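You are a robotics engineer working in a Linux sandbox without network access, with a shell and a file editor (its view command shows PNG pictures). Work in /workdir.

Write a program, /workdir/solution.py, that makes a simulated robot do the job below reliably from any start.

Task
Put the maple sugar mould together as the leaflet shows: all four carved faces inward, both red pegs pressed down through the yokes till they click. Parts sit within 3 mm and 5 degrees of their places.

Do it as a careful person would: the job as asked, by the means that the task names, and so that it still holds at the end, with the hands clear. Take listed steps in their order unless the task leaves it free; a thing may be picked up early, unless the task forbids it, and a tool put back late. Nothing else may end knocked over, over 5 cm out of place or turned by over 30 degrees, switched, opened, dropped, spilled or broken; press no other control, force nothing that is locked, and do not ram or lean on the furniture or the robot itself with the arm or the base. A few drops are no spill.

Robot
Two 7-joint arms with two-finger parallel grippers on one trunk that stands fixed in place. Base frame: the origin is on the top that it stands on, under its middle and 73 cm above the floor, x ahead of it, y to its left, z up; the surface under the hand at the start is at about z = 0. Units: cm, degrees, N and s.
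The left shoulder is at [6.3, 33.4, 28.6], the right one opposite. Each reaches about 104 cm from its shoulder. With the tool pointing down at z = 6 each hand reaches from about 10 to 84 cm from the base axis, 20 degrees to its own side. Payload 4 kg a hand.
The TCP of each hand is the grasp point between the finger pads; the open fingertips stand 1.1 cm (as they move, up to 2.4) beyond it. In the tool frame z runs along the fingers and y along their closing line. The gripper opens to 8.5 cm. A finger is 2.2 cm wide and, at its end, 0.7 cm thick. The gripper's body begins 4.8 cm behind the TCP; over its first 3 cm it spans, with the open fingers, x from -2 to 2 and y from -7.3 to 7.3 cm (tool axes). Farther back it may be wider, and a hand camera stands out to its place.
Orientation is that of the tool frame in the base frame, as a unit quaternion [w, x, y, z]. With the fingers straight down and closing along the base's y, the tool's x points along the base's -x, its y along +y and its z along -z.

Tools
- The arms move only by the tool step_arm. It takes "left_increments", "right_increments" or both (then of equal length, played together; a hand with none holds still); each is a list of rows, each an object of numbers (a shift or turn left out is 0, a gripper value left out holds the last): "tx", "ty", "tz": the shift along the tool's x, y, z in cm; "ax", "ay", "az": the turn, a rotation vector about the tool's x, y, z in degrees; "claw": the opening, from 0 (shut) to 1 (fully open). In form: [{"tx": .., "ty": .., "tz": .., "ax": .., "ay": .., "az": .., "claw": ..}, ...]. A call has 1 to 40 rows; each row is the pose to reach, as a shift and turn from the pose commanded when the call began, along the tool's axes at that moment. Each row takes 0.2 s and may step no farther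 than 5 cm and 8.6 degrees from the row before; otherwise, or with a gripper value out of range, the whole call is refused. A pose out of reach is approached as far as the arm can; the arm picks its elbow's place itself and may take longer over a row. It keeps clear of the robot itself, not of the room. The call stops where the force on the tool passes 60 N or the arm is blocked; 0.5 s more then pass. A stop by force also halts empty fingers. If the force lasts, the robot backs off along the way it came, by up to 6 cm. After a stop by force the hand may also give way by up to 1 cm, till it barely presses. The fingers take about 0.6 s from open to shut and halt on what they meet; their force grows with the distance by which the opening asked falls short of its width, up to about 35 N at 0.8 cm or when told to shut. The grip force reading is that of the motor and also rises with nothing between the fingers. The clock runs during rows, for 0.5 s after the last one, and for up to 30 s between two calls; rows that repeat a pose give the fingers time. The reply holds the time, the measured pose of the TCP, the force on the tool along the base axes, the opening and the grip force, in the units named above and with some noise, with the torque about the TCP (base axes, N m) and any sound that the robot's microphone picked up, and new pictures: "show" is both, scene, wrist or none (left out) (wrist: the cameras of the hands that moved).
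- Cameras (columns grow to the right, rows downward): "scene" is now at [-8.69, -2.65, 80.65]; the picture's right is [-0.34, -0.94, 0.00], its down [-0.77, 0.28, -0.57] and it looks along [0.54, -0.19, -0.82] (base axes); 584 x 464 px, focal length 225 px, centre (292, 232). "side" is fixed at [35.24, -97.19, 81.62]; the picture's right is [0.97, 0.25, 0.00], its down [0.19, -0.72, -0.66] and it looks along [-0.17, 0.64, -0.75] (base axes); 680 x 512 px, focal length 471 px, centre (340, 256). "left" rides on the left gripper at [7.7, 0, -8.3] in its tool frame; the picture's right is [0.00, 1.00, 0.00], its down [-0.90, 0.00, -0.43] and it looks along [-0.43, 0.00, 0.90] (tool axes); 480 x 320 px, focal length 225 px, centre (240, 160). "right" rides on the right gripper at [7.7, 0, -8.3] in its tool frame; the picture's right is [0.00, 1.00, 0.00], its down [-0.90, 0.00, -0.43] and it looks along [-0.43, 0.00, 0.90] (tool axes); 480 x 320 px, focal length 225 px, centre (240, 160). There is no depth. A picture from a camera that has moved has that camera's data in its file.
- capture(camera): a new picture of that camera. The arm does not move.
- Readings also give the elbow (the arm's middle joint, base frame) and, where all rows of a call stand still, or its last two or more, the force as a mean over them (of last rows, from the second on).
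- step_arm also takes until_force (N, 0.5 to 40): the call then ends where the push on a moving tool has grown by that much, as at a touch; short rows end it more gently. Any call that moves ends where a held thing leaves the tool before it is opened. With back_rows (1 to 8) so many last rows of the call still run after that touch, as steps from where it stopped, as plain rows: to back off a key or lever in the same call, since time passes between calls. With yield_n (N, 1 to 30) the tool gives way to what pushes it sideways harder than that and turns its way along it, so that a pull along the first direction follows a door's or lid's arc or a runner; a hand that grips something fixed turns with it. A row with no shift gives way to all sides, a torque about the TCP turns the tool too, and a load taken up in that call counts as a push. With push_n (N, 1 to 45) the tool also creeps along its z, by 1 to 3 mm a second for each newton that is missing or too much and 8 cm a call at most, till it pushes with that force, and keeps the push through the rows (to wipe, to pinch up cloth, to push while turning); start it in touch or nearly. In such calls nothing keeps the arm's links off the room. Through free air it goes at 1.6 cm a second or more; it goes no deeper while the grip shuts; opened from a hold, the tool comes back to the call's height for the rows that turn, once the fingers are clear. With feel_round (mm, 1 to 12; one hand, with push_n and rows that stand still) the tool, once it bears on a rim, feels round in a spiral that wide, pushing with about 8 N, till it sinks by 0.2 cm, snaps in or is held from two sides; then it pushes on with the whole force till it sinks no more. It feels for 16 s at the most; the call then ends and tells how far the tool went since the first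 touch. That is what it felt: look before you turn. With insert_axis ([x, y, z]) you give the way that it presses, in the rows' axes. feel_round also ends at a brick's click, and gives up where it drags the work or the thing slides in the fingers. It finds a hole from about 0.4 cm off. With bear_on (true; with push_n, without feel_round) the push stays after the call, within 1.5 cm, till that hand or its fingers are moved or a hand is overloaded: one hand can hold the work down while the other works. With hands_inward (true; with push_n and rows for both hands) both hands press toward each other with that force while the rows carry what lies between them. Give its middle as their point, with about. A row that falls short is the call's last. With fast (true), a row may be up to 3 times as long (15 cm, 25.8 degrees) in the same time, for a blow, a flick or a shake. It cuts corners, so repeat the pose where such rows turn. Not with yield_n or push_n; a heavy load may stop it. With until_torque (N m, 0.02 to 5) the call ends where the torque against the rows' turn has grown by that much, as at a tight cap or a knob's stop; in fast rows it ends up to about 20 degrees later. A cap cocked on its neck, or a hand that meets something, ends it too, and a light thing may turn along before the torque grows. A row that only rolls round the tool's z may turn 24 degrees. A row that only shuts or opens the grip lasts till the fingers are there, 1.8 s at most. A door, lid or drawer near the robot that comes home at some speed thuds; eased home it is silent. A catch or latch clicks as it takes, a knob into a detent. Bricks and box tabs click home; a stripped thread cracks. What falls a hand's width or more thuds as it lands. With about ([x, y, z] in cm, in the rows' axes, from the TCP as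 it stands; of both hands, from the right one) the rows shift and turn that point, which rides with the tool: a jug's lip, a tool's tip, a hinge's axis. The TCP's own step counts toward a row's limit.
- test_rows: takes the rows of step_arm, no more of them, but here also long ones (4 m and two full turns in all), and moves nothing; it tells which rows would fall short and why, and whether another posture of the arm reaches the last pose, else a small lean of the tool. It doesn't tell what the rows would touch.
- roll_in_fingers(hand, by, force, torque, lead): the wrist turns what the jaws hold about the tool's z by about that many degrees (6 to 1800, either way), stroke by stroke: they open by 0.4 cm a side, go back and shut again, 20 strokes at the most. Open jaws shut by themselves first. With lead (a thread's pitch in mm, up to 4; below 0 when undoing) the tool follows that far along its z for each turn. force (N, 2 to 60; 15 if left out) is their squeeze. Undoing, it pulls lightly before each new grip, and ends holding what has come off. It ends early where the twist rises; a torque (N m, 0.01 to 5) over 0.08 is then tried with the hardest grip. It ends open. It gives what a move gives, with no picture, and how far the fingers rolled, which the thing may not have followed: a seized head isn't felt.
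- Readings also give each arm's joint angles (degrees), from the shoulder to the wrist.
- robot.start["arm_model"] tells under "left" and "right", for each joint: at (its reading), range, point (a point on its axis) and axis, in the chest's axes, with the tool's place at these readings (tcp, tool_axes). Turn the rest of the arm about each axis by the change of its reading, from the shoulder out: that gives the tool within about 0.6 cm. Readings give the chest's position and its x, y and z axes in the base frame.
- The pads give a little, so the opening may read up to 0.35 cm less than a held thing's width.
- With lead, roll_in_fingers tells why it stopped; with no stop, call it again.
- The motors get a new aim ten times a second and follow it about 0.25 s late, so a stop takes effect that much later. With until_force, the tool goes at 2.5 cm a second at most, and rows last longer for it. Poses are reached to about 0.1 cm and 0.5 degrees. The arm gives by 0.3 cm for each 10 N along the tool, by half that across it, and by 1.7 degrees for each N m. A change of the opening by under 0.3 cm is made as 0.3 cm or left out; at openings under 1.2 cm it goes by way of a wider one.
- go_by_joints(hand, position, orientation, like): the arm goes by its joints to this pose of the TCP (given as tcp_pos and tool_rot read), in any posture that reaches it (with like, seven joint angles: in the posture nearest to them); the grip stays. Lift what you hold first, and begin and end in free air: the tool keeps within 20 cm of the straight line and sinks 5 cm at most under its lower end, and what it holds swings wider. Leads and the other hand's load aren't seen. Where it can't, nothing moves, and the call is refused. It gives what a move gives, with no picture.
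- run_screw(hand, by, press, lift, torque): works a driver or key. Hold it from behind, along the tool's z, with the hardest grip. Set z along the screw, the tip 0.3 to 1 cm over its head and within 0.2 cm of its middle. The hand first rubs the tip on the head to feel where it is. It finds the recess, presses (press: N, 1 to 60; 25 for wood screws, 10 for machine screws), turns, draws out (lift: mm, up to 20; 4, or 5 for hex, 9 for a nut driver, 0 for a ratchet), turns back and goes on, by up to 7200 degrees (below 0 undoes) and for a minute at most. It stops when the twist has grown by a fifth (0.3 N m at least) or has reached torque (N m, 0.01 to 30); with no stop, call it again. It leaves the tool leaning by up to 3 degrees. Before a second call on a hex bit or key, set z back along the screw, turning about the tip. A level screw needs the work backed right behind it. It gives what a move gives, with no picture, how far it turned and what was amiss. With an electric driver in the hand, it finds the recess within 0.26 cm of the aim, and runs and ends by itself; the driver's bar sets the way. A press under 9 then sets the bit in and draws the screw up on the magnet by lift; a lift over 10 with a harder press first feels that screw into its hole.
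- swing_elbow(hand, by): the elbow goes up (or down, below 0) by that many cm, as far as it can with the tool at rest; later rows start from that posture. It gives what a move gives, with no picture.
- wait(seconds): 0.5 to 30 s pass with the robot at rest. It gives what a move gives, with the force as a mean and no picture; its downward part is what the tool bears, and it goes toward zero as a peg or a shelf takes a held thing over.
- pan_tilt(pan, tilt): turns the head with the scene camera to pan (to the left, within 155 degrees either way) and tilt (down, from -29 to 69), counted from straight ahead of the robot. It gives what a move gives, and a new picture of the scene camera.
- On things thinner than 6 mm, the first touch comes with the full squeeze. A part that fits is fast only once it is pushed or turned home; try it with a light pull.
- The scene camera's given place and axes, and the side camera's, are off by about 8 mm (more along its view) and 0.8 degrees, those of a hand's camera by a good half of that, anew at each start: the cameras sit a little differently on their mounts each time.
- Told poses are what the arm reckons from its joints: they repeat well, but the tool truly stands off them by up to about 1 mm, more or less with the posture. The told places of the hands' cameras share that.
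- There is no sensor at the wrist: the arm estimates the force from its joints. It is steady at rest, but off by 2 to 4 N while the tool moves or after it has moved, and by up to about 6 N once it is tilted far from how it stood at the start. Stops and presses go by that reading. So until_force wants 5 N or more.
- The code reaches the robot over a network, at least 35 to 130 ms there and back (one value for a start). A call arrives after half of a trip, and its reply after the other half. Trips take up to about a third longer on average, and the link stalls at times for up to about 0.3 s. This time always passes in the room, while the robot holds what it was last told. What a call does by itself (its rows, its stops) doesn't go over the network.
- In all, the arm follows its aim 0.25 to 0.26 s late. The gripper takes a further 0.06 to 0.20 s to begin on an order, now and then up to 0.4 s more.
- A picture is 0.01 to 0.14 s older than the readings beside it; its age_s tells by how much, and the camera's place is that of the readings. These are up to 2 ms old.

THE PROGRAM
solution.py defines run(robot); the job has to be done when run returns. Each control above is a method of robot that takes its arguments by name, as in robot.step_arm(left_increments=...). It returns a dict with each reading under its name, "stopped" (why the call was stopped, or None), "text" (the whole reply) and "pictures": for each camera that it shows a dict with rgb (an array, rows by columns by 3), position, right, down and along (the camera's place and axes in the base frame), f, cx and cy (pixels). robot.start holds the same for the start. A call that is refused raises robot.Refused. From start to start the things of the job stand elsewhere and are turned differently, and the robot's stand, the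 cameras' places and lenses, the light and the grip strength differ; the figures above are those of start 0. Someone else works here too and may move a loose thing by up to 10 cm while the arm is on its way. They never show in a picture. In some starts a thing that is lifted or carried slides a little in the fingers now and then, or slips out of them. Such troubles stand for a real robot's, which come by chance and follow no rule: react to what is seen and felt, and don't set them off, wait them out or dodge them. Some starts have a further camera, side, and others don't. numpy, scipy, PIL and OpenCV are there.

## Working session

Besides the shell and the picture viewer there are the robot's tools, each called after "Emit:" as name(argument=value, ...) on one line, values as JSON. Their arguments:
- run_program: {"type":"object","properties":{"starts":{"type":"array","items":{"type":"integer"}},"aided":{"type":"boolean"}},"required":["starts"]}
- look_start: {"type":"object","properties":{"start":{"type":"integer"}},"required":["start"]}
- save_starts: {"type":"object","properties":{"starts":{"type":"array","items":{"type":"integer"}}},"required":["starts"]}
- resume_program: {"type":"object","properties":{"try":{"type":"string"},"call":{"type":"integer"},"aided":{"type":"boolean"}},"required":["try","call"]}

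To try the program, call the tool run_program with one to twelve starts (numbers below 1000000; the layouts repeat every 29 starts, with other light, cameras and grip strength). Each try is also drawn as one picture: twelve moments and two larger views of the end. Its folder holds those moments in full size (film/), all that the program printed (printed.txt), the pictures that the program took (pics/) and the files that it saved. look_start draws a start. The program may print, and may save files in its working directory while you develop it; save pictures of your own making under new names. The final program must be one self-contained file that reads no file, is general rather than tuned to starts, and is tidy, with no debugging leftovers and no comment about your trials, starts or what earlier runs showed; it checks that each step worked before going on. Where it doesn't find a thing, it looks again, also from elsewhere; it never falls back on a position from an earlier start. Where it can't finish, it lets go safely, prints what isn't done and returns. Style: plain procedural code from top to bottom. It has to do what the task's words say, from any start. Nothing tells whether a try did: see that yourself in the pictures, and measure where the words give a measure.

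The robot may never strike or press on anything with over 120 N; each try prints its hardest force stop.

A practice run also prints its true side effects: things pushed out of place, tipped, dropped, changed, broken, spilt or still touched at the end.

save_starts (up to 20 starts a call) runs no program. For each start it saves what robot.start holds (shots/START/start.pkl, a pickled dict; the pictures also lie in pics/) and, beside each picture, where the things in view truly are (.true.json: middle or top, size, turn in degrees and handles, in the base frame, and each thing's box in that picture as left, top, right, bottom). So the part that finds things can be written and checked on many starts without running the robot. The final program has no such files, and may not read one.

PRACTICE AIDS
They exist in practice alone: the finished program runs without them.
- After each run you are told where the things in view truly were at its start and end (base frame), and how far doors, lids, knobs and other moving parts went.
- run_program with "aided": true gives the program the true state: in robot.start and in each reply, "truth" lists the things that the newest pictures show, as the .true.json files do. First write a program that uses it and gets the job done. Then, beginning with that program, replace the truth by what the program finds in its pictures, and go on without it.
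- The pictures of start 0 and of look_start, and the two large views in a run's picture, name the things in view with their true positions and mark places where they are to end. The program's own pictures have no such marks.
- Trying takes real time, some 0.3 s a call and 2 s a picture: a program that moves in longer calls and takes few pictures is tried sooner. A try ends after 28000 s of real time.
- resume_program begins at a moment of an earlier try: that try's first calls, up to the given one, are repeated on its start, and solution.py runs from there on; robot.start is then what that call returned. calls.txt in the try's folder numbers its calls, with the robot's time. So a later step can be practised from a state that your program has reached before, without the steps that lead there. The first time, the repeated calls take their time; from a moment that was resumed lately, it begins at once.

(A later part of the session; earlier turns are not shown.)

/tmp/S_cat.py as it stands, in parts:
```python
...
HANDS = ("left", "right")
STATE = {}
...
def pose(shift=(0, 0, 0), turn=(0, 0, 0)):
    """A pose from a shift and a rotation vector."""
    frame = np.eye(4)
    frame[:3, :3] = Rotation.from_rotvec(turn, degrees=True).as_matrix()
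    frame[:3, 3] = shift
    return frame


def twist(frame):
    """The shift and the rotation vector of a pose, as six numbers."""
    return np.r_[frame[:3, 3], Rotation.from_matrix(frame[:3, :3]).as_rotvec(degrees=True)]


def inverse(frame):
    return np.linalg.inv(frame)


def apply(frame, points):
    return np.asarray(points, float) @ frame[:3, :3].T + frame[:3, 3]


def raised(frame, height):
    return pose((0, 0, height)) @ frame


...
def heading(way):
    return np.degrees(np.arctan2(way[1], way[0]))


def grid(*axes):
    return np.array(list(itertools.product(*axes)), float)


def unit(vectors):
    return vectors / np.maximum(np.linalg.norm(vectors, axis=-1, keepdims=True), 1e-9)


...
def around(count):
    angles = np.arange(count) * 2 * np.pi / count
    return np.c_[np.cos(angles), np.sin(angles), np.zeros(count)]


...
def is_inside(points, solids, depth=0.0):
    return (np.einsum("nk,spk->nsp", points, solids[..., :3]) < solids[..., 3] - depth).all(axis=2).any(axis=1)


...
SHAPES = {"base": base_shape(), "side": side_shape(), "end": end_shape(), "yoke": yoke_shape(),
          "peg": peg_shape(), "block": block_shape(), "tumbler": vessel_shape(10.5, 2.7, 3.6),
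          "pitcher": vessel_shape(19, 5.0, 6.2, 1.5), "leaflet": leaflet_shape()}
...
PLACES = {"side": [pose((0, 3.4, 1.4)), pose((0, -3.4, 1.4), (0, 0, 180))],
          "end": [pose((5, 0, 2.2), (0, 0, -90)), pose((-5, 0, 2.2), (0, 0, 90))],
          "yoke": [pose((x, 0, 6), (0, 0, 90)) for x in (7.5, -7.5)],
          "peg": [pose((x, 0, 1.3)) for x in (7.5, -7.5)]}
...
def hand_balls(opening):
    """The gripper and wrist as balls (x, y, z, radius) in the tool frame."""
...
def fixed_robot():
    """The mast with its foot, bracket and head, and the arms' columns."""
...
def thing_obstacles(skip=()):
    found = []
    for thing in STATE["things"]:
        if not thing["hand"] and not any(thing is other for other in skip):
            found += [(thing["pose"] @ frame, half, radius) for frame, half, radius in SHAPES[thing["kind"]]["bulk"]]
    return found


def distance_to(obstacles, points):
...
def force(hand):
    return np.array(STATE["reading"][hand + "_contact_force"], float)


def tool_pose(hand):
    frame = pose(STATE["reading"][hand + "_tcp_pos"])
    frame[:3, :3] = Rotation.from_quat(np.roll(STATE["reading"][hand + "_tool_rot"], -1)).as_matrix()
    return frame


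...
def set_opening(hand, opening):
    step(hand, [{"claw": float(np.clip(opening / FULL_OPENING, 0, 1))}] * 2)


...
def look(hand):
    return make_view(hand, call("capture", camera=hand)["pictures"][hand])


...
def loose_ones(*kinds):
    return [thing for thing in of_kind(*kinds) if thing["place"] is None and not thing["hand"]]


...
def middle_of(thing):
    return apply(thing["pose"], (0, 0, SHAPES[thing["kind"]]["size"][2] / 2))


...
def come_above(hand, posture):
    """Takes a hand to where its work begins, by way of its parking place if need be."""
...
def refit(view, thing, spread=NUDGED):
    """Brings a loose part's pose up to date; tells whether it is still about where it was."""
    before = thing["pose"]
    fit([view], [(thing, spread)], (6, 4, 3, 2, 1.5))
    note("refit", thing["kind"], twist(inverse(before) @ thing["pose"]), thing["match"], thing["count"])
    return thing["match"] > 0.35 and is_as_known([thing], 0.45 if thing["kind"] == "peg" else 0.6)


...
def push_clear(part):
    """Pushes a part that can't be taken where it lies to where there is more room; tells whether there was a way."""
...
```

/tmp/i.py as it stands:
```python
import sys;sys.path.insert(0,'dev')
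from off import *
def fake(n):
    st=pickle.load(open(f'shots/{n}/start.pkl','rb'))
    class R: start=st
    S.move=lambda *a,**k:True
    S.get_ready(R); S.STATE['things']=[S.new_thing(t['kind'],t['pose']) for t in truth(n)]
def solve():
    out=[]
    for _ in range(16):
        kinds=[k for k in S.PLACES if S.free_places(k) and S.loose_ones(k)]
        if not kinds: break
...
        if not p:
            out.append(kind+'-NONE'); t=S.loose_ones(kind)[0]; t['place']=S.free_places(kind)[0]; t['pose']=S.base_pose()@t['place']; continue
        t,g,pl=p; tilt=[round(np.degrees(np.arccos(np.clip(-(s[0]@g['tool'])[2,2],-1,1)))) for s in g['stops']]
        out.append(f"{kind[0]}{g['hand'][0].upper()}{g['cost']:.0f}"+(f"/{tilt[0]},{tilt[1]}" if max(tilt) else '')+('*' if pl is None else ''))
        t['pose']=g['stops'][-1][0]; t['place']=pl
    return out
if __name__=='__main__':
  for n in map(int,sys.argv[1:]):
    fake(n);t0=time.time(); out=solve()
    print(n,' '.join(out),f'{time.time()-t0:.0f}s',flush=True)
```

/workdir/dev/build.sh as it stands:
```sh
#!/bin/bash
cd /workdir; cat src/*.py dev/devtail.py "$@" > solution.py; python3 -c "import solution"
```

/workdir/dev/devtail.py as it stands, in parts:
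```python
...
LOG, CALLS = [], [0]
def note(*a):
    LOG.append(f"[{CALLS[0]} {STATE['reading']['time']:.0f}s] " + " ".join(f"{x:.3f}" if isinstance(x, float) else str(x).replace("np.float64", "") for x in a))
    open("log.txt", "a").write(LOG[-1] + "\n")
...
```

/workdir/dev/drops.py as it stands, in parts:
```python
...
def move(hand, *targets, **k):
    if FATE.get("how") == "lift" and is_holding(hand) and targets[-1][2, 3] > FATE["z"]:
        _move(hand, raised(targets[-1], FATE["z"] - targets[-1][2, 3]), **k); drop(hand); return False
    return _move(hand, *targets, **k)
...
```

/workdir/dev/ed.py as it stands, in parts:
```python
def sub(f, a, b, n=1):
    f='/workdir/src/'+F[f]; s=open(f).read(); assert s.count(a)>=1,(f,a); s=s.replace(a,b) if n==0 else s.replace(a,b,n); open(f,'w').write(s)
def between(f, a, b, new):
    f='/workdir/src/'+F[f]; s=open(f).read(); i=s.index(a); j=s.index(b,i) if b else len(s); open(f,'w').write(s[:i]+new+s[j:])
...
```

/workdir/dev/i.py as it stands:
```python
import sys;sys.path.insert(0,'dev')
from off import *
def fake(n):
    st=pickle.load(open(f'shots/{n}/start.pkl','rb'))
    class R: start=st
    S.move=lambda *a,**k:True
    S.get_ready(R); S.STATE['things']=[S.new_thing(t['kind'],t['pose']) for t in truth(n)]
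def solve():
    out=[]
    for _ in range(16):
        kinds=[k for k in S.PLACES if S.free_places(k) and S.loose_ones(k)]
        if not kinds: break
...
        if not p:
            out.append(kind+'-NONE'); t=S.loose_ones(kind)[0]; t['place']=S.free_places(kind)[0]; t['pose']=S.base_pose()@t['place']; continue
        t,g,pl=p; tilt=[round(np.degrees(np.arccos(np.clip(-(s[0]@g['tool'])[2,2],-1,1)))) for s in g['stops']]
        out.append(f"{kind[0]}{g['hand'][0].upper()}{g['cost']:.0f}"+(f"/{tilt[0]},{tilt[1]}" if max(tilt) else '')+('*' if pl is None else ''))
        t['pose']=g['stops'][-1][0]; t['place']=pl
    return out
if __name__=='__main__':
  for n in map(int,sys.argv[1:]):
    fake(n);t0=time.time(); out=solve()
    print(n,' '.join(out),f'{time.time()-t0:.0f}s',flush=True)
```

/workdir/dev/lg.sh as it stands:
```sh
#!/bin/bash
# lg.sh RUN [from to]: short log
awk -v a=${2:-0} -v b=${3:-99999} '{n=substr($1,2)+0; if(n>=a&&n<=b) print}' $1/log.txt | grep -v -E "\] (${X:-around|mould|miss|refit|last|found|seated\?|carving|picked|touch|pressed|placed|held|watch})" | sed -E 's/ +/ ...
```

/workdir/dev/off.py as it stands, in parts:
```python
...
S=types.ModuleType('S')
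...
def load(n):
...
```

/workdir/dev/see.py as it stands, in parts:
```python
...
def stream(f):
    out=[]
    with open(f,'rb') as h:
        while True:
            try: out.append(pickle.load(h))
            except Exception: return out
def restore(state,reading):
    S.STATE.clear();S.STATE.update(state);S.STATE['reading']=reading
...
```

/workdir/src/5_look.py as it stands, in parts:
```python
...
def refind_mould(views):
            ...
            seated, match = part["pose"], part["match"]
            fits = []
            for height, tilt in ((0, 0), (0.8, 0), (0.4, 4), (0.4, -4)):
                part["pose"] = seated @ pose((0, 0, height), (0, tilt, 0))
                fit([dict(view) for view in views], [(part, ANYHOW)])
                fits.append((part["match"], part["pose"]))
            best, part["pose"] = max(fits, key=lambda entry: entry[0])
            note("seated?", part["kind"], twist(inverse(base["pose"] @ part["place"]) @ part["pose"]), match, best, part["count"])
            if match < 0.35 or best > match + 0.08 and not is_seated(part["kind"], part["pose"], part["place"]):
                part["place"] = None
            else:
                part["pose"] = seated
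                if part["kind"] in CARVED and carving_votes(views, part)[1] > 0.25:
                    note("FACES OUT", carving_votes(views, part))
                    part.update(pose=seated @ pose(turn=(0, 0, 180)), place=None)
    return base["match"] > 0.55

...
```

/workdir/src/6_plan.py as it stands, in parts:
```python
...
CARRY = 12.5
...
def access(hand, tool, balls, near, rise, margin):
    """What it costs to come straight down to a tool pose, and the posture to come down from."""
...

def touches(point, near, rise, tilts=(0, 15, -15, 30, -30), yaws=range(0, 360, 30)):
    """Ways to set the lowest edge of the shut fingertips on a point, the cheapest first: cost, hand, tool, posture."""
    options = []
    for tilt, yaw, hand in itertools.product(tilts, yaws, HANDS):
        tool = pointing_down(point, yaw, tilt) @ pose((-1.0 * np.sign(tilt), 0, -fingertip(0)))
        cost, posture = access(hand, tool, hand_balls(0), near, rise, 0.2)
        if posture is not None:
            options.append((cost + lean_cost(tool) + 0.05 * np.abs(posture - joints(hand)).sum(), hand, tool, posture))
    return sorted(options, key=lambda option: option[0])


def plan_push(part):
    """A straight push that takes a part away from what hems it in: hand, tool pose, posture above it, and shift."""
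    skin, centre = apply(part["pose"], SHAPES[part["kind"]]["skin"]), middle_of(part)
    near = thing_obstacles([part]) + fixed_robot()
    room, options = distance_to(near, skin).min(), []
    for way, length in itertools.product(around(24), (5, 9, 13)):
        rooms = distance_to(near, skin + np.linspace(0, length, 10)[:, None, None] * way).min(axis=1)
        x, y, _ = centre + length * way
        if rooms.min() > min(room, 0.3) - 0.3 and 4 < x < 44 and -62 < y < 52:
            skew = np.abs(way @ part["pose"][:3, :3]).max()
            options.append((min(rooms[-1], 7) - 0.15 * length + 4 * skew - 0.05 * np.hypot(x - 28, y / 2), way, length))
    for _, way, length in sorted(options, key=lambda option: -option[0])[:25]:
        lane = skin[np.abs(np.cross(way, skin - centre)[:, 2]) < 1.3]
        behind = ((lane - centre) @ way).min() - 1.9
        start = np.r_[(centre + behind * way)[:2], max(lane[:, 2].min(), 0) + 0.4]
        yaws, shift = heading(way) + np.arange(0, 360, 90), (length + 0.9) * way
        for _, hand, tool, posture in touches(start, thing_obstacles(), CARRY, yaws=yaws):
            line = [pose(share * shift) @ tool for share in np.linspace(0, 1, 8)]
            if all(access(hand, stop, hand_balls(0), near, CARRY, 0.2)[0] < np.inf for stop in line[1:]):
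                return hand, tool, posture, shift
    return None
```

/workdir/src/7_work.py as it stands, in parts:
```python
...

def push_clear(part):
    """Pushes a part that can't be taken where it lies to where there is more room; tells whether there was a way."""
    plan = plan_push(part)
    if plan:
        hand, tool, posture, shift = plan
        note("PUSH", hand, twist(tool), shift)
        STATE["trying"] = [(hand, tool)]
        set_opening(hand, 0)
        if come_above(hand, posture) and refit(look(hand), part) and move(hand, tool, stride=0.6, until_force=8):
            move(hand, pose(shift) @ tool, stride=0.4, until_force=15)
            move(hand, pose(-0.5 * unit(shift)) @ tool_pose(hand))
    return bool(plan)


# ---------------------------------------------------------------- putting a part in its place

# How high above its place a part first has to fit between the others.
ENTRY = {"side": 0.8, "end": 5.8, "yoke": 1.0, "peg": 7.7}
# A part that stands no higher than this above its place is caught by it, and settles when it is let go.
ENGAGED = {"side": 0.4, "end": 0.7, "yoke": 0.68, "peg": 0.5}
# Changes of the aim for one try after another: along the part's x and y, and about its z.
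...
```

```bash
cd /workdir && X="around|miss|last|held|watch" dev/lg.sh runs/013_start16 610 790 | grep -v cand | cut -c1-260; cat dev/see.py; cat dev/lying.py
```

```text
[614 1691s] seated? end [ 0. 0.059 0.042 0.553 0.2 -0.452] 0.802 0.802 1369.900
[614 1691s] seated? end [ 0.017 -0.112 0.018 -0.426 -0.025 -0.199] 0.875 0.878 1811.100
[614 1691s] found side []
[614 1691s] found block [((0.92), 1758, [28.9, -18.4, -0.0, -0.0, -0.0, -56.8])]
[614 1691s] found end []
[614 1691s] found yoke [((0.9), 2265, [12.2, -12.8, -0.0, -0.0, 0.0, -110.4]), ((0.86), 3442, [26.1, 4.1, 1.1, -56.2, -87.5, 86.3])]
[614 1691s] found peg [ 30.285 -20.552 9.288] [ 30.304 -20.469 0.6 -0.047 -0.053 -56.783] 0.000
[614 1691s] found peg [ 27.491 -16.341 9.31 ] [ 27.565 -16.286 0.594 -0.047 -0.053 -56.783] 0.000
[614 1691s] plan yoke right 109.962 [ 0.814 1.86 1.5 87.752 -23.513 -23.513] stage [ 24.701 -48.75 5.6 -110.402 -29.582 -110.402]
[618 1718s] refit yoke [ 0.063 -0.001 -0.048 0.001 -0.144 0.003] 0.947 180.100
[620 1722s] refit yoke [-0.037 -0.001 0.007 0. 0.001 0.001] 0.925 205.000
[622 1724s] refit yoke [-0.067 -0. 0.012 0. -0.049 -0.001] 0.929 190.200
[623 1726s] picked [-0.106 -0.014 0.045 -0.024 0.01 0.14 ] 3.000
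[628 1740s] STOP go_by_joints stopped (right hand): the held thing left the tool; the commanded pose is now the measured one
[628 1740s] FAILED
[664 1856s] seated? end [-0.069 0.092 0.065 0.924 0.722 0.175] 0.790 0.811 776.800
[664 1856s] seated? end [ 0.034 -0.104 0.043 -0.328 -0.124 -0.218] 0.868 0.873 1120.100
[664 1856s] found side []
[664 1856s] found block [((0.9), 1310, [28.8, -18.2, -0.0, -0.0, -0.1, -55.3])]
[664 1856s] found end []
[664 1856s] found yoke [((0.93), 1780, [12.2, -12.7, -0.0, -0.0, 0.0, -110.5]), ((0.91), 1528, [34.0, -20.4, 0.9, 87.1, 28.4, 28.2]), ((0.27), 1887, [
[664 1856s] found peg [ 27.237 -16.103 9.296] [ 27.337 -16.125 0.593 -0.052 -0.056 -55.295] 0.000
[664 1856s] found peg [ 30.024 -20.013 9.315] [ 30.184 -20.236 0.599 -0.052 -0.056 -55.295] 0.000
[689 1946s] seated? end [-0.02 0.042 0.059 0.456 0.34 -0.069] 0.804 0.820 1261.300
[689 1946s] seated? end [ 0.039 -0.108 0.047 -0.419 -0.187 -0.069] 0.870 0.875 1576.100
[689 1946s] found side []
[689 1946s] found block [((0.91), 1656, [28.8, -18.2, -0.0, -0.1, -0.1, -55.3])]
[689 1946s] found end []
[689 1946s] found yoke [((0.92), 2212, [12.2, -12.7, -0.0, -0.0, 0.0, -110.6]), ((0.89), 2920, [34.0, -20.4, 1.0, 87.2, 28.3, 28.2])]
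[689 1946s] found peg [ 30.039 -20.001 9.301] [ 30.186 -20.219 0.595 -0.052 -0.057 -55.294] 0.000
[689 1946s] found peg [ 27.258 -16.107 9.283] [ 27.339 -16.109 0.588 -0.052 -0.057 -55.294] 0.000
[689 1946s] NO PLAN yoke
[689 1946s] plan yoke left 47.864 [ -5.45 0. 3.186 -180. 0. 0. ] mould [ 18.32 17.159 6.013 0.089 -0.072 163.481]
[694 1980s] refit yoke [-0.049 -0.014 -0. -0. 0. -0.049] 0.917 128.800
[696 1984s] refit yoke [-0.005 -0.002 -0. -0. 0. 0.02 ] 0.959 117.300
[698 1986s] refit yoke [-0.005 0.012 -0.001 -0. 0.001 -0.096] 0.813 110.300
[699 1988s] picked [-0.075 -0.023 -0.011 -0.031 0.088 -0.254] 2.000
[706 2004s] mould [((0.91), 301), ((0.89), 348), ((0.93), 347), ((0.66), 116), ((0.73), 195), ((0.9), 227)] [ 0.043 -0.012 -0.004 -0.007 0.147 -0.055]
[709 2006s] mould [((0.89), 241), ((0.88), 289), ((0.91), 311), ((0.14), 35), ((0.71), 130), ((0.83), 230)] [ 0.036 -0.013 0.004 -0.009 -0.068 -0.097]
[712 2007s] mould [((0.87), 236), ((0.85), 291), ((0.92), 318), ((0.03), 28), ((0.58), 166), ((0.83), 231)] [ 0.033 -0.018 0.009 -0.009 -0.061 -0.063]
[717 2012s] mould [((0.84), 224), ((0.85), 241), ((0.65), 312), ((0.04), 27), ((0.65), 167), ((0.72), 198)] [ 0.025 -0.02 0.016 -0.01 -0.069 -0.015]
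[717 2012s] down 0 [ 0.048 -0.08 -0.066 -0.108 -0.002 -0.498] -0.064 [-1.4 0.2 0.3]
[722 2017s] seated? end [-0.034 0.185 -0.1 0.504 0.099 0.238] 0.587 0.766 127.000
[722 2017s] seated? end [-0.025 -0.082 0.003 0.038 0.555 -0.449] 0.902 0.894 185.800
[722 2017s] seated? yoke [-0.08 0.253 -0.053 2.953 -0.235 -0.081] 0.881 0.891 294.000
[722 2017s] NO PLAN yoke
[722 2017s] NO PLAN yoke
[722 2017s] FAILED
[758 2124s] seated? end [-0.092 0.124 0.063 1.11 0.897 0.039] 0.774 0.787 799.000
[758 2124s] seated? end [ 0.095 0.137 0.078 1.551 -0.609 -0.182] 0.850 0.843 997.700
[758 2124s] seated? yoke [-0.061 0.102 0.043 0.868 -0.41 -0.399] 0.887 0.905 1771.700
[758 2124s] found side []
[758 2124s] found block [((0.93), 1279, [28.8, -18.2, -0.0, -0.1, -0.1, -55.4])]
[758 2124s] found end []
[758 2124s] found yoke [((0.88), 2352, [34.0, -20.4, 1.0, 87.2, 28.3, 28.2])]
[758 2124s] found peg [ 27.253 -16.09 9.301] [ 27.354 -16.12 0.586 -0.056 -0.061 -55.364] 0.000
[758 2124s] found peg [ 30.026 -20.02 9.328] [ 30.195 -20.234 0.592 -0.056 -0.061 -55.364] 0.000
[784 2195s] seated? end [-0.057 0.119 0.042 0.938 0.556 -0.52 ] 0.788 0.790 1178.700
[784 2195s] seated? end [ 0.053 0.05 0.056 0.828 -0.275 -0.184] 0.848 0.863 1403.900
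[784 2195s] seated? yoke [-0.071 0.082 0.014 0.468 -0.264 -0.284] 0.893 0.907 2494.400
[784 2195s] found side []
[784 2195s] found block [((0.92), 1632, [28.8, -18.2, -0.0, -0.1, -0.1, -55.3])]
[784 2195s] found end []
[784 2195s] found yoke [((0.89), 2912, [34.0, -20.4, 1.0, 87.1, 28.3, 28.2])]
[784 2195s] found peg [ 30.024 -19.985 9.322] [ 30.189 -20.214 0.59 -0.057 -0.063 -55.263] 0.000
[784 2195s] found peg [ 27.258 -16.081 9.286] [ 27.34 -16.105 0.583 -0.057 -0.063 -55.263] 0.000
[784 2195s] NO PLAN yoke
[784 2195s] NO PLAN yoke
[784 2195s] FAILED
# see.py run_dir call... [-s scale] [-c cols] [-n no overlay] : pictures of a try with the program's belief after the picture
import sys,pickle,numpy as np,cv2
sys.path.insert(0,'/workdir/dev')
from off import *
def stream(f):
    out=[]
    with open(f,'rb') as h:
        while True:
            try: out.append(pickle.load(h))
            except Exception: return out
def restore(state,reading):
    S.STATE.clear();S.STATE.update(state);S.STATE['reading']=reading
if __name__=='__main__':
    a=sys.argv[1:]; sc=1.3; cols=2; over=True
    if '-s' in a: i=a.index('-s'); sc=float(a[i+1]); del a[i:i+2]
    if '-c' in a: i=a.index('-c'); cols=int(a[i+1]); del a[i:i+2]
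    if '-n' in a: a.remove('-n'); over=False
    P=stream(a[0]+'/pics.pkl'); ST=stream(a[0]+'/states.pkl')
    if len(a)==1: print([(p[0],p[1][0]) for p in P]); sys.exit()
    ims=[]
    for c in map(int,a[1:]):
        n,hand,pic,reading,state=min(P,key=lambda p:abs(p[0]-c))
        after=ST[n] if n<len(ST) else state
        restore(after,reading)
        v=S.make_view(hand,pic)
        if '-z' in sys.argv: pass
        im=draw(v,[t for t in S.STATE['things'] if t['kind'] not in('leaflet',)] if over else [],sc=sc,cover=False).copy()
        cv2.putText(im,f'{n} {hand}',(4,16),0,.55,(0,255,255),1); ims.append(im)
    sheet(ims,min(cols,len(ims)),'/tmp/a.png')
# lying.py seed count : planner on parts that lie flat near where they stood
import sys;sys.path.insert(0,'/workdir/dev'); 
from i import *
def setup(n,kind,rng):
    fake(n)
    for k in S.PLACES:
        if k==kind: break
        for t,pl in zip(S.of_kind(k),S.PLACES[k]): t['place']=pl; t['pose']=S.base_pose()@pl
    t=S.of_kind(kind)[rng.integers(2)]
    turn={'side':[(90,0,0),(-90,0,0)],'end':[(90,0,0),(-90,0,0),(90,0,0),(-90,0,0),(0,90,0)],'yoke':[(90,0,0),(90,0,0),(180,0,0)],'peg':[(0,85.5,0)]}[kind]
    turn=turn[rng.integers(len(turn))]; p0=t['pose'][:3,3]*[1,1,0]
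    for _ in range(500):
        share=rng.random()**3; c=p0+share*(S.base_pose()[:3,3]-p0)+np.r_[rng.normal(0,4.5,2),0]
        f=S.pose(c,(0,0,rng.uniform(0,360)))@S.resting(kind,turn)
        if S.distance_to(S.thing_obstacles([t])+S.fixed_robot(),S.apply(f,S.SHAPES[kind]['skin'])).min()>0.05: break
    t['pose']=f; return t,turn
def chain(t):
    out=[]; kind=t['kind']
    for _ in range(6):
        p=S.plan_move(kind,[t])
        if not p:
            q=S.plan_push(t)
            if not q: return out+['STUCK']
            out.append(f'push{q[0][0]}{np.linalg.norm(q[3]):.0f}'); t['pose']=S.pose(q[3]-0.9*S.unit(q[3]))@t['pose']; continue
        _,g,pl=p; tilt=[round(np.degrees(np.arccos(np.clip(-(s[0]@g['tool'])[2,2],-1,1)))) for s in g['stops']]
        t['pose']=g['stops'][-1][0]
        out.append(f"{g['hand'][0].upper()}{g['cost']:.0f}/{tilt[0]},{tilt[1]}"+(f'*{np.abs(t["pose"][2,:3]).argmax()}' if pl is None else ''))
        if pl is not None: return out
    return out+['LOOP']
if __name__=='__main__':
  for seed in range(int(sys.argv[1]),int(sys.argv[2])):
    rng=np.random.default_rng(seed); kind=list(S.PLACES)[seed%4]; n=rng.integers(29); t,turn=setup(n,kind,rng); t0=time.time(); c=S.middle_of(t)[:2].round()
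    print(seed,n,kind,turn[:2],c,' '.join(chain(t)),f'{time.time()-t0:.0f}s',flush=True)
```

View /workdir/runs/013_start16/film.png

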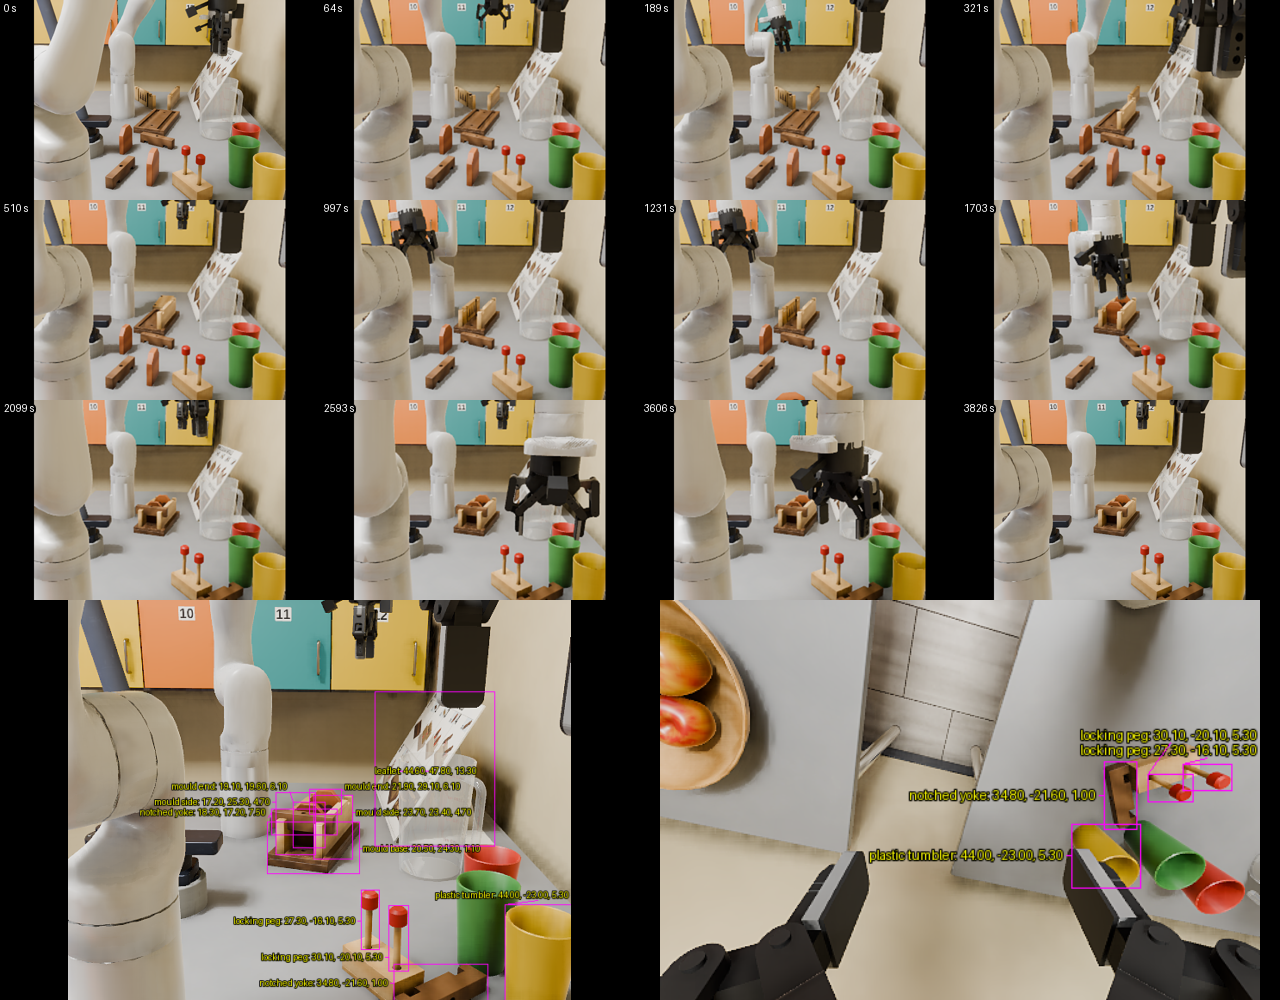

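```bash
cd /workdir && X="around|miss|last|held|watch" dev/lg.sh runs/013_start17 675 792 | grep -v cand | cut -c1-200; echo; X="around|miss|last|held|watch" dev/lg.sh runs/013_start14 620 712 | grep -v cand | cut -c1-200; cat dev/replay.py dev/i.py
```

```text
[675 1821s] refit peg [-0.002 -0.068 -0.021 -0.513 -0. 0.04 ] 0.766 113.000
[675 1821s] plan peg left 116.195 [ -1.642 0. 9.792 0. 135. 0. ] mould [ 32.166 13.309 1.873 -0.115 -0.163 103.398]
[679 1834s] refit peg [-0.001 -0.026 -0.007 0.076 0. -0.006] 0.813 119.200
[681 1838s] refit peg [-0.001 -0.004 -0.017 -0.105 -0. 0.008] 0.736 135.200
[683 1840s] refit peg [ 0. 0.006 0.002 -0.002 -0. 0. ] 0.584 146.500
[684 1842s] picked [-0.067 -0.038 -0.041 0.01 0.027 0.019] 1.960
[692 1860s] mould [((0.93), 326), ((0.89), 334), ((0.86), 350), ((0.73), 179), ((0.78), 169), ((0.91), 353), ((0.87), 304), ((0.66), 170)] [ 0.006 -0.
[695 1864s] SLID [-0.228 -0.014 0.195 0.018 3.2 -0.061] 0.662 0.662 146.700 1
[695 1864s] mould [((0.91), 326), ((0.92), 335), ((0.87), 355), ((0.72), 164), ((0.79), 170), ((0.9), 377), ((0.88), 305), ((0.8), 150)] [-0.004 -0.01
[698 1865s] mould [((0.91), 326), ((0.89), 336), ((0.83), 357), ((0.75), 159), ((0.84), 125), ((0.83), 409), ((0.89), 301), ((0.79), 148)] [-0.006 -0.
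[700 1870s] STOP row 11 (left hand)
[702 1870s] mould [((0.9), 326), ((0.88), 348), ((0.86), 368), ((0.6), 183), ((0.84), 124), ((0.82), 403), ((0.88), 294), ((0.76), 151)] [ 0.002 -0.01
[702 1870s] down 0 [-0.076 -0.038 6.949 -0.086 0.16 -0.143] 6.952 [-0.4 -0.8 4.3]
[705 1872s] mould [((0.91), 326), ((0.92), 325), ((0.86), 344), ((0.75), 167), ((0.76), 171), ((0.91), 358), ((0.87), 304), ((0.8), 148)] [-0.008 -0.0
[708 1873s] mould [((0.89), 326), ((0.88), 335), ((0.85), 355), ((0.75), 160), ((0.83), 126), ((0.88), 375), ((0.87), 300), ((0.78), 148)] [ 0.008 -0.
[710 1878s] STOP row 11 (left hand)
[712 1878s] mould [((0.92), 326), ((0.89), 347), ((0.87), 369), ((0.62), 183), ((0.84), 124), ((0.83), 405), ((0.89), 294), ((0.67), 151)] [-0.008 -0.
[712 1878s] down 1 [-0.006 -0.035 6.982 -0.076 0.443 -0.143] 6.990 [-2. 0.3 2.7]
[715 1880s] mould [((0.9), 326), ((0.92), 326), ((0.87), 347), ((0.74), 168), ((0.77), 171), ((0.91), 358), ((0.88), 304), ((0.83), 149)] [ 0.004 -0.0
[718 1882s] mould [((0.9), 326), ((0.88), 334), ((0.87), 356), ((0.78), 157), ((0.83), 126), ((0.89), 378), ((0.89), 300), ((0.78), 148)] [-0.005 -0.0
[723 1892s] mould [((0.84), 435), ((0.81), 215), ((0.82), 313), ((0.44), 47), ((0.89), 83), ((0.66), 286), ((0.93), 164), ((0.58), 71)] [ 0.018 0.003 
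[723 1892s] down 2 [ 0.026 0.021 0.071 -0.192 -0.031 0.392] 0.074 [-1.9 1.6 7.8]
[728 1897s] seated? end [ 0.12 0.024 0.138 -1.085 -1.336 1.638] 0.776 0.861 178.200
[728 1897s] seated? end [-0.017 0.408 0.08 3.759 0.146 3.789] 0.750 0.840 186.500
[734 1913s] STOP row 12 (left hand)
[734 1913s] touch 0.706 [-4.6 -0.9 -0.7]
[735 1918s] STOP row 23 (left hand)
[735 1918s] SOUND heard: snap
[735 1918s] pressed 0.136 [-5. -0.5 2.2] True
[737 1920s] NO PLAN end
[737 1920s] NO PLAN end
[737 1920s] FAILED
[771 2023s] seated? end [ 0.052 0.065 0.086 0.231 -0.74 0.043] 0.809 0.823 1005.400
[771 2023s] found side []
[771 2023s] found block [((0.93), 1497, [33.5, -23.7, 0.0, -0.1, -0.1, -52.8])]
[771 2023s] found end [((0.78), 887, [29.0, 25.4, 2.2, 0.5, 0.8, 14.8]), ((0.19), 495, [61.6, -9.7, -0.0, 0.0, 0.0, -83.1])]
[771 2023s] found yoke []
[771 2023s] found peg [ 31.964 -21.792 9.35 ] [ 32.01 -21.75 0.616 -0.055 -0.068 -52.782] 0.000
[771 2023s] found peg [32.048 13.116 10.335] [ 32.144 13.266 1.265 0.205 -0.116 -75.978] 0.000
[790 2088s] seated? end [-0.003 0.069 0.087 0.16 -0.427 0.009] 0.808 0.815 1779.500
[790 2088s] seated? end [-0.03 -0.022 0.063 0.149 0.664 0.467] 0.805 0.806 1487.600
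[790 2088s] found side []
[790 2088s] found block [((0.93), 1539, [33.5, -23.8, 0.0, -0.1, -0.1, -52.8])]
[790 2088s] found end []
[790 2088s] found yoke []
[790 2088s] found peg [ 31.957 -21.798 9.355] [ 32.004 -21.76 0.618 -0.058 -0.074 -52.778] 0.000
[790 2088s] found peg [32.098 13.118 10.039] [ 32.137 13.259 1.27 0.216 -0.125 -75.96 ] 0.000
[790 2088s] plan peg right 3.024 [ 0. 0. 10.286 0. 180. 0. ] mould [ 28.498 27.81 1.878 0.216 -0.125 -75.96 ]

[624 1698s] seated? end [ 0.038 -0.022 0.019 0.032 0.125 -0.138] 0.886 0.888 1166.100
[624 1698s] seated? end [-0.011 0.112 -0.001 0.732 -0.377 -0.253] 0.892 0.872 1279.300
[624 1698s] seated? yoke [-0.062 -0.012 -0.006 0.558 -0.209 -0.436] 0.883 0.896 2480.200
[624 1698s] seated? yoke [-0.02 -0.016 0.003 0.437 -0.025 -0.061] 0.883 0.882 2350.700
[624 1698s] found side []
[624 1698s] found block [((0.93), 1137, [34.4, -46.0, 0.0, -0.0, -0.0, -62.5])]
[624 1698s] found end []
[624 1698s] found yoke []
[624 1698s] found peg [ 33.173 -43.809 9.319] [ 33.198 -43.809 0.621 -0.029 -0.009 -62.529] 0.000
[624 1698s] found peg [ 36.827 -54.73 1.698] [ 36.199 -46.844 4.863 82.183 90.353 -52.612] 0.767
[624 1698s] plan peg right 46.433 [ -1.686 0. 8.6 -127.279 0. -127.279] stage [ 29.632 -13.899 0.389 44.427 76.951 -48.061]
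[628 1723s] refit peg [-0.025 0.031 0.055 0.123 0. 0.057] 0.805 120.100
[630 1727s] refit peg [-0.004 0.001 0.01 0.231 0. 0.106] 0.738 128.200
[632 1730s] refit peg [-0.013 0.009 0.029 0.075 0.001 0.034] 0.769 134.900
[633 1731s] picked [ 0.01 -0.001 0.1 -0.093 -0.283 0.26 ] 2.020
[643 1754s] STOP row 12 (right hand)
[643 1754s] put down 0.091
[647 1758s] refit peg [ 0. 0.147 0.005 0.681 0. -0.054] 0.417 115.200
[647 1758s] DOUBT peg 0.417 115.200
[647 1758s] FAILED
[683 1863s] seated? end [ 0.007 -0.029 -0.011 0.098 0.472 0.117] 0.906 0.907 642.100
[683 1863s] seated? end [ 0.033 0.116 -0.043 0.652 -0.843 -0.315] 0.915 0.902 672.100
[683 1863s] seated? yoke [-0.059 0. 0.006 0.905 -0.308 -0.448] 0.887 0.895 1368.900
[683 1863s] seated? yoke [-0.039 -0.02 0.009 0.037 0.038 -0.084] 0.884 0.883 1200.700
[683 1863s] found side []
[683 1863s] found block [((0.93), 760, [34.3, -46.0, 0.0, -0.0, -0.0, -62.5])]
[683 1863s] found end []
[683 1863s] found yoke []
[683 1863s] found peg [ 32.995 -21.643 1.518] [ 29.262 -13.915 0.384 46.616 75.614 -50.789] 0.852
[683 1863s] found peg [ 33.139 -43.75 9.373] [ 33.177 -43.81 0.624 -0.031 -0.008 -62.516] 0.000
[710 1953s] seated? end [ 0.026 0.008 0.001 0.296 0.223 -0.07 ] 0.898 0.904 1260.600
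[710 1953s] seated? end [ 0.016 0.102 -0.03 0.665 -0.512 -0.245] 0.889 0.907 1288.300
[710 1953s] seated? yoke [-0.082 -0.007 -0.03 0.55 -0.158 -0.371] 0.880 0.891 2626.500
[710 1953s] seated? yoke [-0.014 -0.011 -0.008 0.523 -0.116 -0.08 ] 0.897 0.903 2202.600
[710 1953s] found side []
[710 1953s] found block [((0.94), 914, [34.3, -46.0, 0.0, -0.0, -0.0, -62.5])]
[710 1953s] found end []
[710 1953s] found yoke []
[710 1953s] found peg [ 33.021 -21.645 1.505] [ 29.151 -13.974 0.328 46.031 75.598 -50.36 ] 0.853
[710 1953s] found peg [ 33.137 -43.766 9.341] [ 33.187 -43.812 0.628 -0.034 -0.01 -62.523] 0.000
[710 1953s] plan peg right 114.079 [ 1.293 0. 10.06 173.867 -0. -46.587] mould [28.116 5.492 1.94 0.131 -0.058 39.5 ]
# replay.py RUN... : runs look_at_held over the recorded pictures of held parts
import sys; sys.path.insert(0,'/workdir/dev')
from see import *
import copy,os
out=[]
S.note=lambda *a: out.append(a)
for run in sys.argv[1:]:
    P=stream(run+'/pics.pkl'); grip=None; line=''
    for i,(n,hand,pic,reading,state) in enumerate(P):
        held=[t for t in state['things'] if t['hand']]
        if not held:
            if line: print(line); line=''
            grip=None; continue
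        if held[0]['hand']!=hand: continue
        restore(copy.deepcopy(state),reading); t=S.held_parts()[0]
        pair=i+1<len(P) and P[i+1][0]==n+1 and P[i+1][1]!=hand
        t['watched']=pair and not os.environ.get('OWN')
        if grip is None: grip=t['gripped']; first=grip; line=f'{run[5:]} {t["kind"]}:'
        t['gripped']=grip; t['held']=grip
        pics={hand:pic}
        if pair: pics[P[i+1][1]]=P[i+1][2]
        S.look=lambda h:S.make_view(h,pics[h])
        z=(S.tool_pose(hand)@grip)[2,3]; deep={'end':(2,6),'peg':(1,7)}.get(t['kind'],(0,0)); near=np.linalg.norm(S.tool_pose(hand)[:2,3]-S.base_pose()[:2,3])<14
        if near and z<deep[1]: line+=' _'; continue
        out.clear(); S.look_at_held(t); grip=t['gripped']; a=out[0]
        line+=(f' [{n}]({a[1][0]:.2f},{a[1][2]:.2f},{a[1][4]:.1f})m{a[2]:.2f}/{a[3]:.2f}' if a[0]=='SLID' else f' {a[2]*10:.0f}')+('' if pair else 'u')
    if line: print(line)
import sys;sys.path.insert(0,'dev')
from off import *
def fake(n):
    st=pickle.load(open(f'shots/{n}/start.pkl','rb'))
    class R: start=st
    S.move=lambda *a,**k:True
    S.get_ready(R); S.STATE['things']=[S.new_thing(t['kind'],t['pose']) for t in truth(n)]
def solve():
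    out=[]
    for _ in range(16):
        kinds=[k for k in S.PLACES if S.free_places(k) and S.loose_ones(k)]
        if not kinds: break
        kind=kinds[0]; p=S.plan_move(kind,S.loose_ones(kind))
        if not p:
            out.append(kind+'-NONE'); t=S.loose_ones(kind)[0]; t['place']=S.free_places(kind)[0]; t['pose']=S.base_pose()@t['place']; continue
        t,g,pl=p; tilt=[round(np.degrees(np.arccos(np.clip(-(s[0]@g['tool'])[2,2],-1,1)))) for s in g['stops']]
        out.append(f"{kind[0]}{g['hand'][0].upper()}{g['cost']:.0f}"+(f"/{tilt[0]},{tilt[1]}" if max(tilt) else '')+('*' if pl is None else ''))
        t['pose']=g['stops'][-1][0]; t['place']=pl
    return out
if __name__=='__main__':
  for n in map(int,sys.argv[1:]):
    fake(n);t0=time.time(); out=solve()
    print(n,' '.join(out),f'{time.time()-t0:.0f}s',flush=True)
```

```bash
cd /workdir && cp -r src /tmp/src_ctx5 && cd dev && python3 - <<'EOF'
from ed import *
between(6, 'def plan_push(part):', None, '') if False else None
s=open('../src/6_plan.py').read()
i=s.index('def plan_push(part):')
s=s[:i]+'''def plan_push(part):
    """A straight push that takes a part away from what hems it in, from behind it or else bearing on its top.

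    Gives the hand, its first pose, the posture above that, the shift, and whether it bears on the top.
    """
    form, centre = SHAPES[part["kind"]], middle_of(part)
    skin, near = apply(part["pose"], form["skin"]), thing_obstacles([part]) + fixed_robot()
    room, shifts = distance_to(near, skin).min(), []
    for way, length in itertools.product(around(24), (5, 9, 13)):
        rooms = distance_to(near, skin + np.linspace(0, length, 10)[:, None, None] * way).min(axis=1)
        x, y, _ = centre + length * way
        if rooms.min() > min(room, 0.3) - 0.3 and 4 < x < 44 and -62 < y < 52:
            skew = np.abs(way @ part["pose"][:3, :3]).max()
            shifts.append((min(rooms[-1], 7) - 0.15 * length + 4 * skew - 0.05 * np.hypot(x - 28, y / 2), way, length))
    tops = []
    for share in (0, 0.2, -0.2, 0.4, -0.4):
        column = centre + share * form["size"].max() * part["pose"][:3, form["size"].argmax()] \\
            + grid([0], [0], np.arange(10, -1, -0.1))
        tops += list(column[is_inside(apply(inverse(part["pose"]), column), form["solids"])][:1])
    for on_top, (_, way, length) in itertools.product((False, True), sorted(shifts, key=lambda each: -each[0])[:25]):
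        lane = skin[np.abs(np.cross(way, skin - centre)[:, 2]) < 1.3]
        behind = centre + (((lane - centre) @ way).min() - 1.9) * way
        behind[2] = max(lane[:, 2].min(), 0) + 0.4
        yaws, shift = heading(way) + np.arange(0, 360, 90), (length + 0.9) * way
        for start in tops if on_top else [behind]:
            for _, hand, tool, posture in touches(start, near if on_top else thing_obstacles(), CARRY, yaws):
                line = [pose(share * shift) @ tool for share in np.linspace(0, 1, 8)]
                if all(access(hand, stop, hand_balls(0), near, CARRY, 0.2)[0] < np.inf for stop in line[1:]):
                    return hand, tool, posture, shift, on_top
    return None
'''
s=s.replace('def touches(point, near, rise, tilts=(0, 15, -15, 30, -30), yaws=range(0, 360, 30)):','def touches(point, near, rise, yaws=range(0, 360, 30)):').replace('itertools.product(tilts, yaws, HANDS)','itertools.product((0, 15, -15, 30, -30), yaws, HANDS)')
open('../src/6_plan.py','w').write(s)
between(7,'def push_clear(part):','# ---------------------------------------------------------------- putting a part','''def push_clear(part):
    """Pushes a part that can't be taken where it lies to where there is more room; tells whether there was a way."""
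    plan = plan_push(part)
    if not plan:
        return False
    hand, tool, posture, shift, on_top = plan
    note("PUSH", hand, twist(tool), shift, on_top)
    STATE["trying"] = [(hand, tool)]
    set_opening(hand, 0)
    if come_above(hand, posture) and refit(look(hand), part) and move(hand, raised(tool, 1), stride=0.6, until_force=8):
        touched = not move(hand, raised(tool, -0.6 * on_top), stride=0.15, until_force=6)
        if touched == on_top:
            start = raised(tool_pose(hand), -0.3 * on_top)
            move(hand, start, pose(shift) @ start, stride=0.4, until_force=15 + 10 * on_top)
            note("pushed", tool_pose(hand)[:3, 3] - tool[:3, 3], force(hand))
            move(hand, pose(-0.5 * unit(shift) + [0, 0, on_top]) @ tool_pose(hand))
    return True


''')
sub(5,'best > match + 0.08','best > match + 0.12')
EOF
cat ed.py; cat > resume.py <<'EOF'


# ---- dev only: carries on with the beliefs of an earlier try
def get_ready(robot):
    with open(f"/workdir/runs/{FROM[0]}/states.pkl", "rb") as h:
        for _ in range(FROM[1] + 1): state = pickle.load(h)
    STATE.update(state); STATE.update(robot=robot, reading=robot.start)
    if "left_tcp_pos" not in robot.start: STATE["reading"] = robot.wait(seconds=0.5)
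    for t in STATE["things"]:
        if t["place"] is not None: t["place"] = next(p for p in PLACES[t["kind"]] if np.allclose(p, t["place"]))
    CALLS[0] = FROM[1]
EOF
cd ..; dev/build.sh; sed -n 715,726p runs/013_start16/calls.txt; cat > /tmp/t.py <<'EOF'
import sys; sys.path.insert(0,'/workdir/dev')
from see import *
import time
P=stream('runs/013_start16/pics.pkl'); ST=stream('runs/013_start16/states.pkl')
p=min(P,key=lambda p:abs(p[0]-722))
restore(ST[722],p[3])
for t in S.STATE["things"]:
    if t["place"] is not None: t["place"] = next(q for q in S.PLACES[t["kind"]] if np.allclose(q, t["place"]))
t0=time.time(); q=S.plan_push(S.loose_ones('yoke')[0]); print(q and (q[0],S.twist(q[1]),q[3],q[4]),time.time()-t0)
EOF
OMP_NUM_THREADS=1 python3 /tmp/t.py
```

```text
def sub(f, a, b, n=1):
    f='/workdir/src/'+F[f]; s=open(f).read(); assert s.count(a)>=1,(f,a); s=s.replace(a,b) if n==0 else s.replace(a,b,n); open(f,'w').write(s)
def between(f, a, b, new):
    f='/workdir/src/'+F[f]; s=open(f).read(); i=s.index(a); j=s.index(b,i) if b else len(s); open(f,'w').write(s[:i]+new+s[j:])
F={1:'1_head.py',2:'2_shapes.py',3:'3_arm.py',4:'4_vision.py',5:'5_look.py',6:'6_plan.py',7:'7_work.py'}
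715 2015.9 s step_arm
716 2017.0 s step_arm
717 2017.1 s capture
718 2017.3 s capture
719 2030.6 s go_by_joints
720 2032.1 s go_by_joints
721 2034.0 s go_by_joints
722 2035.5 s step_arm
723 2035.6 s capture
724 2038.3 s go_by_joints
725 2038.4 s capture
726 2041.2 s go_by_joints
('right', array([  34.85 ,  -21.571,    4.321, -178.46 ,   23.495,    0.   ]), array([ -3.598, -13.426,   0.   ]), True) 1.1958506107330322
```

```bash
cd /workdir && echo 'FROM = ("013_start16", 722)' > /tmp/from.py && dev/build.sh dev/resume.py /tmp/from.py
```

```text
(no output)
```

Emit:
resume_program(try="013_start16", call=718)

```text
start 16: the program ran to its end; ended at 5263 s after 1340 calls; force stops 0; side effects: table pitcher was pushed out of place; picture: runs/014_start16/film.png
truly, at the start (base frame, cm): mould base middle [20.5, 24.3, 1.1], turned -107.0 degrees; mould side middle [13.4, 49.7, 3.3], turned -61.0 degrees; mould end middle [11.4, 1.8, 3.9], turned -107.0 degrees; notched yoke middle [12.2, -12.7, 1.5], turned 159.0 degrees; mould side middle [27.1, 51.0, 3.3], turned -104.0 degrees; mould end middle [20.0, -13.8, 3.9], turned -104.0 degrees; notched yoke middle [20.5, 6.0, 1.5], turned -118.0 degrees; locking peg middle [27.5, -16.3, 5.3], turned 123.0 degrees; locking peg middle [30.3, -20.4, 5.3], turned 123.0 degrees; leaflet middle [44.6, 47.8, 13.3], turned -90.0 degrees; water pitcher middle [41.2, 12.9, 9.5], turned 120.0 degrees; plastic tumbler middle [44.0, -5.0, 5.3], turned 90.0 degrees; plastic tumbler middle [41.0, -14.0, 5.3], turned 90.0 degrees; peg block middle [28.9, -18.3, 1.6], turned -57.0 degrees; plastic tumbler middle [44.0, -23.0, 5.3], turned 90.0 degrees
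truly, at the end (base frame, cm): mould base middle [20.6, 24.7, 1.1], turned -106.0 degrees; mould side middle [23.9, 23.8, 4.7], turned -106.0 degrees; mould end middle [19.3, 20.0, 6.1], turned 164.0 degrees; notched yoke middle [18.6, 17.6, 7.5], turned 74.0 degrees; mould side middle [17.4, 25.7, 4.7], turned 74.0 degrees; mould end middle [22.1, 29.5, 6.1], turned -16.0 degrees; notched yoke middle [17.2, 1.4, 1.0], turned -44.0 degrees; locking peg middle [27.5, -16.3, 5.3], turned 123.0 degrees; locking peg middle [30.3, -20.4, 5.3], turned 123.0 degrees; leaflet middle [44.9, 49.2, 13.3], turned -90.0 degrees; water pitcher middle [40.1, 20.2, 9.5], turned 103.0 degrees; plastic tumbler middle [44.0, -23.0, 5.3], turned 90.0 degrees
Not done: 1 of the 2 yokes not in place.
Not done: 2 of the 2 pegs not in place.
```

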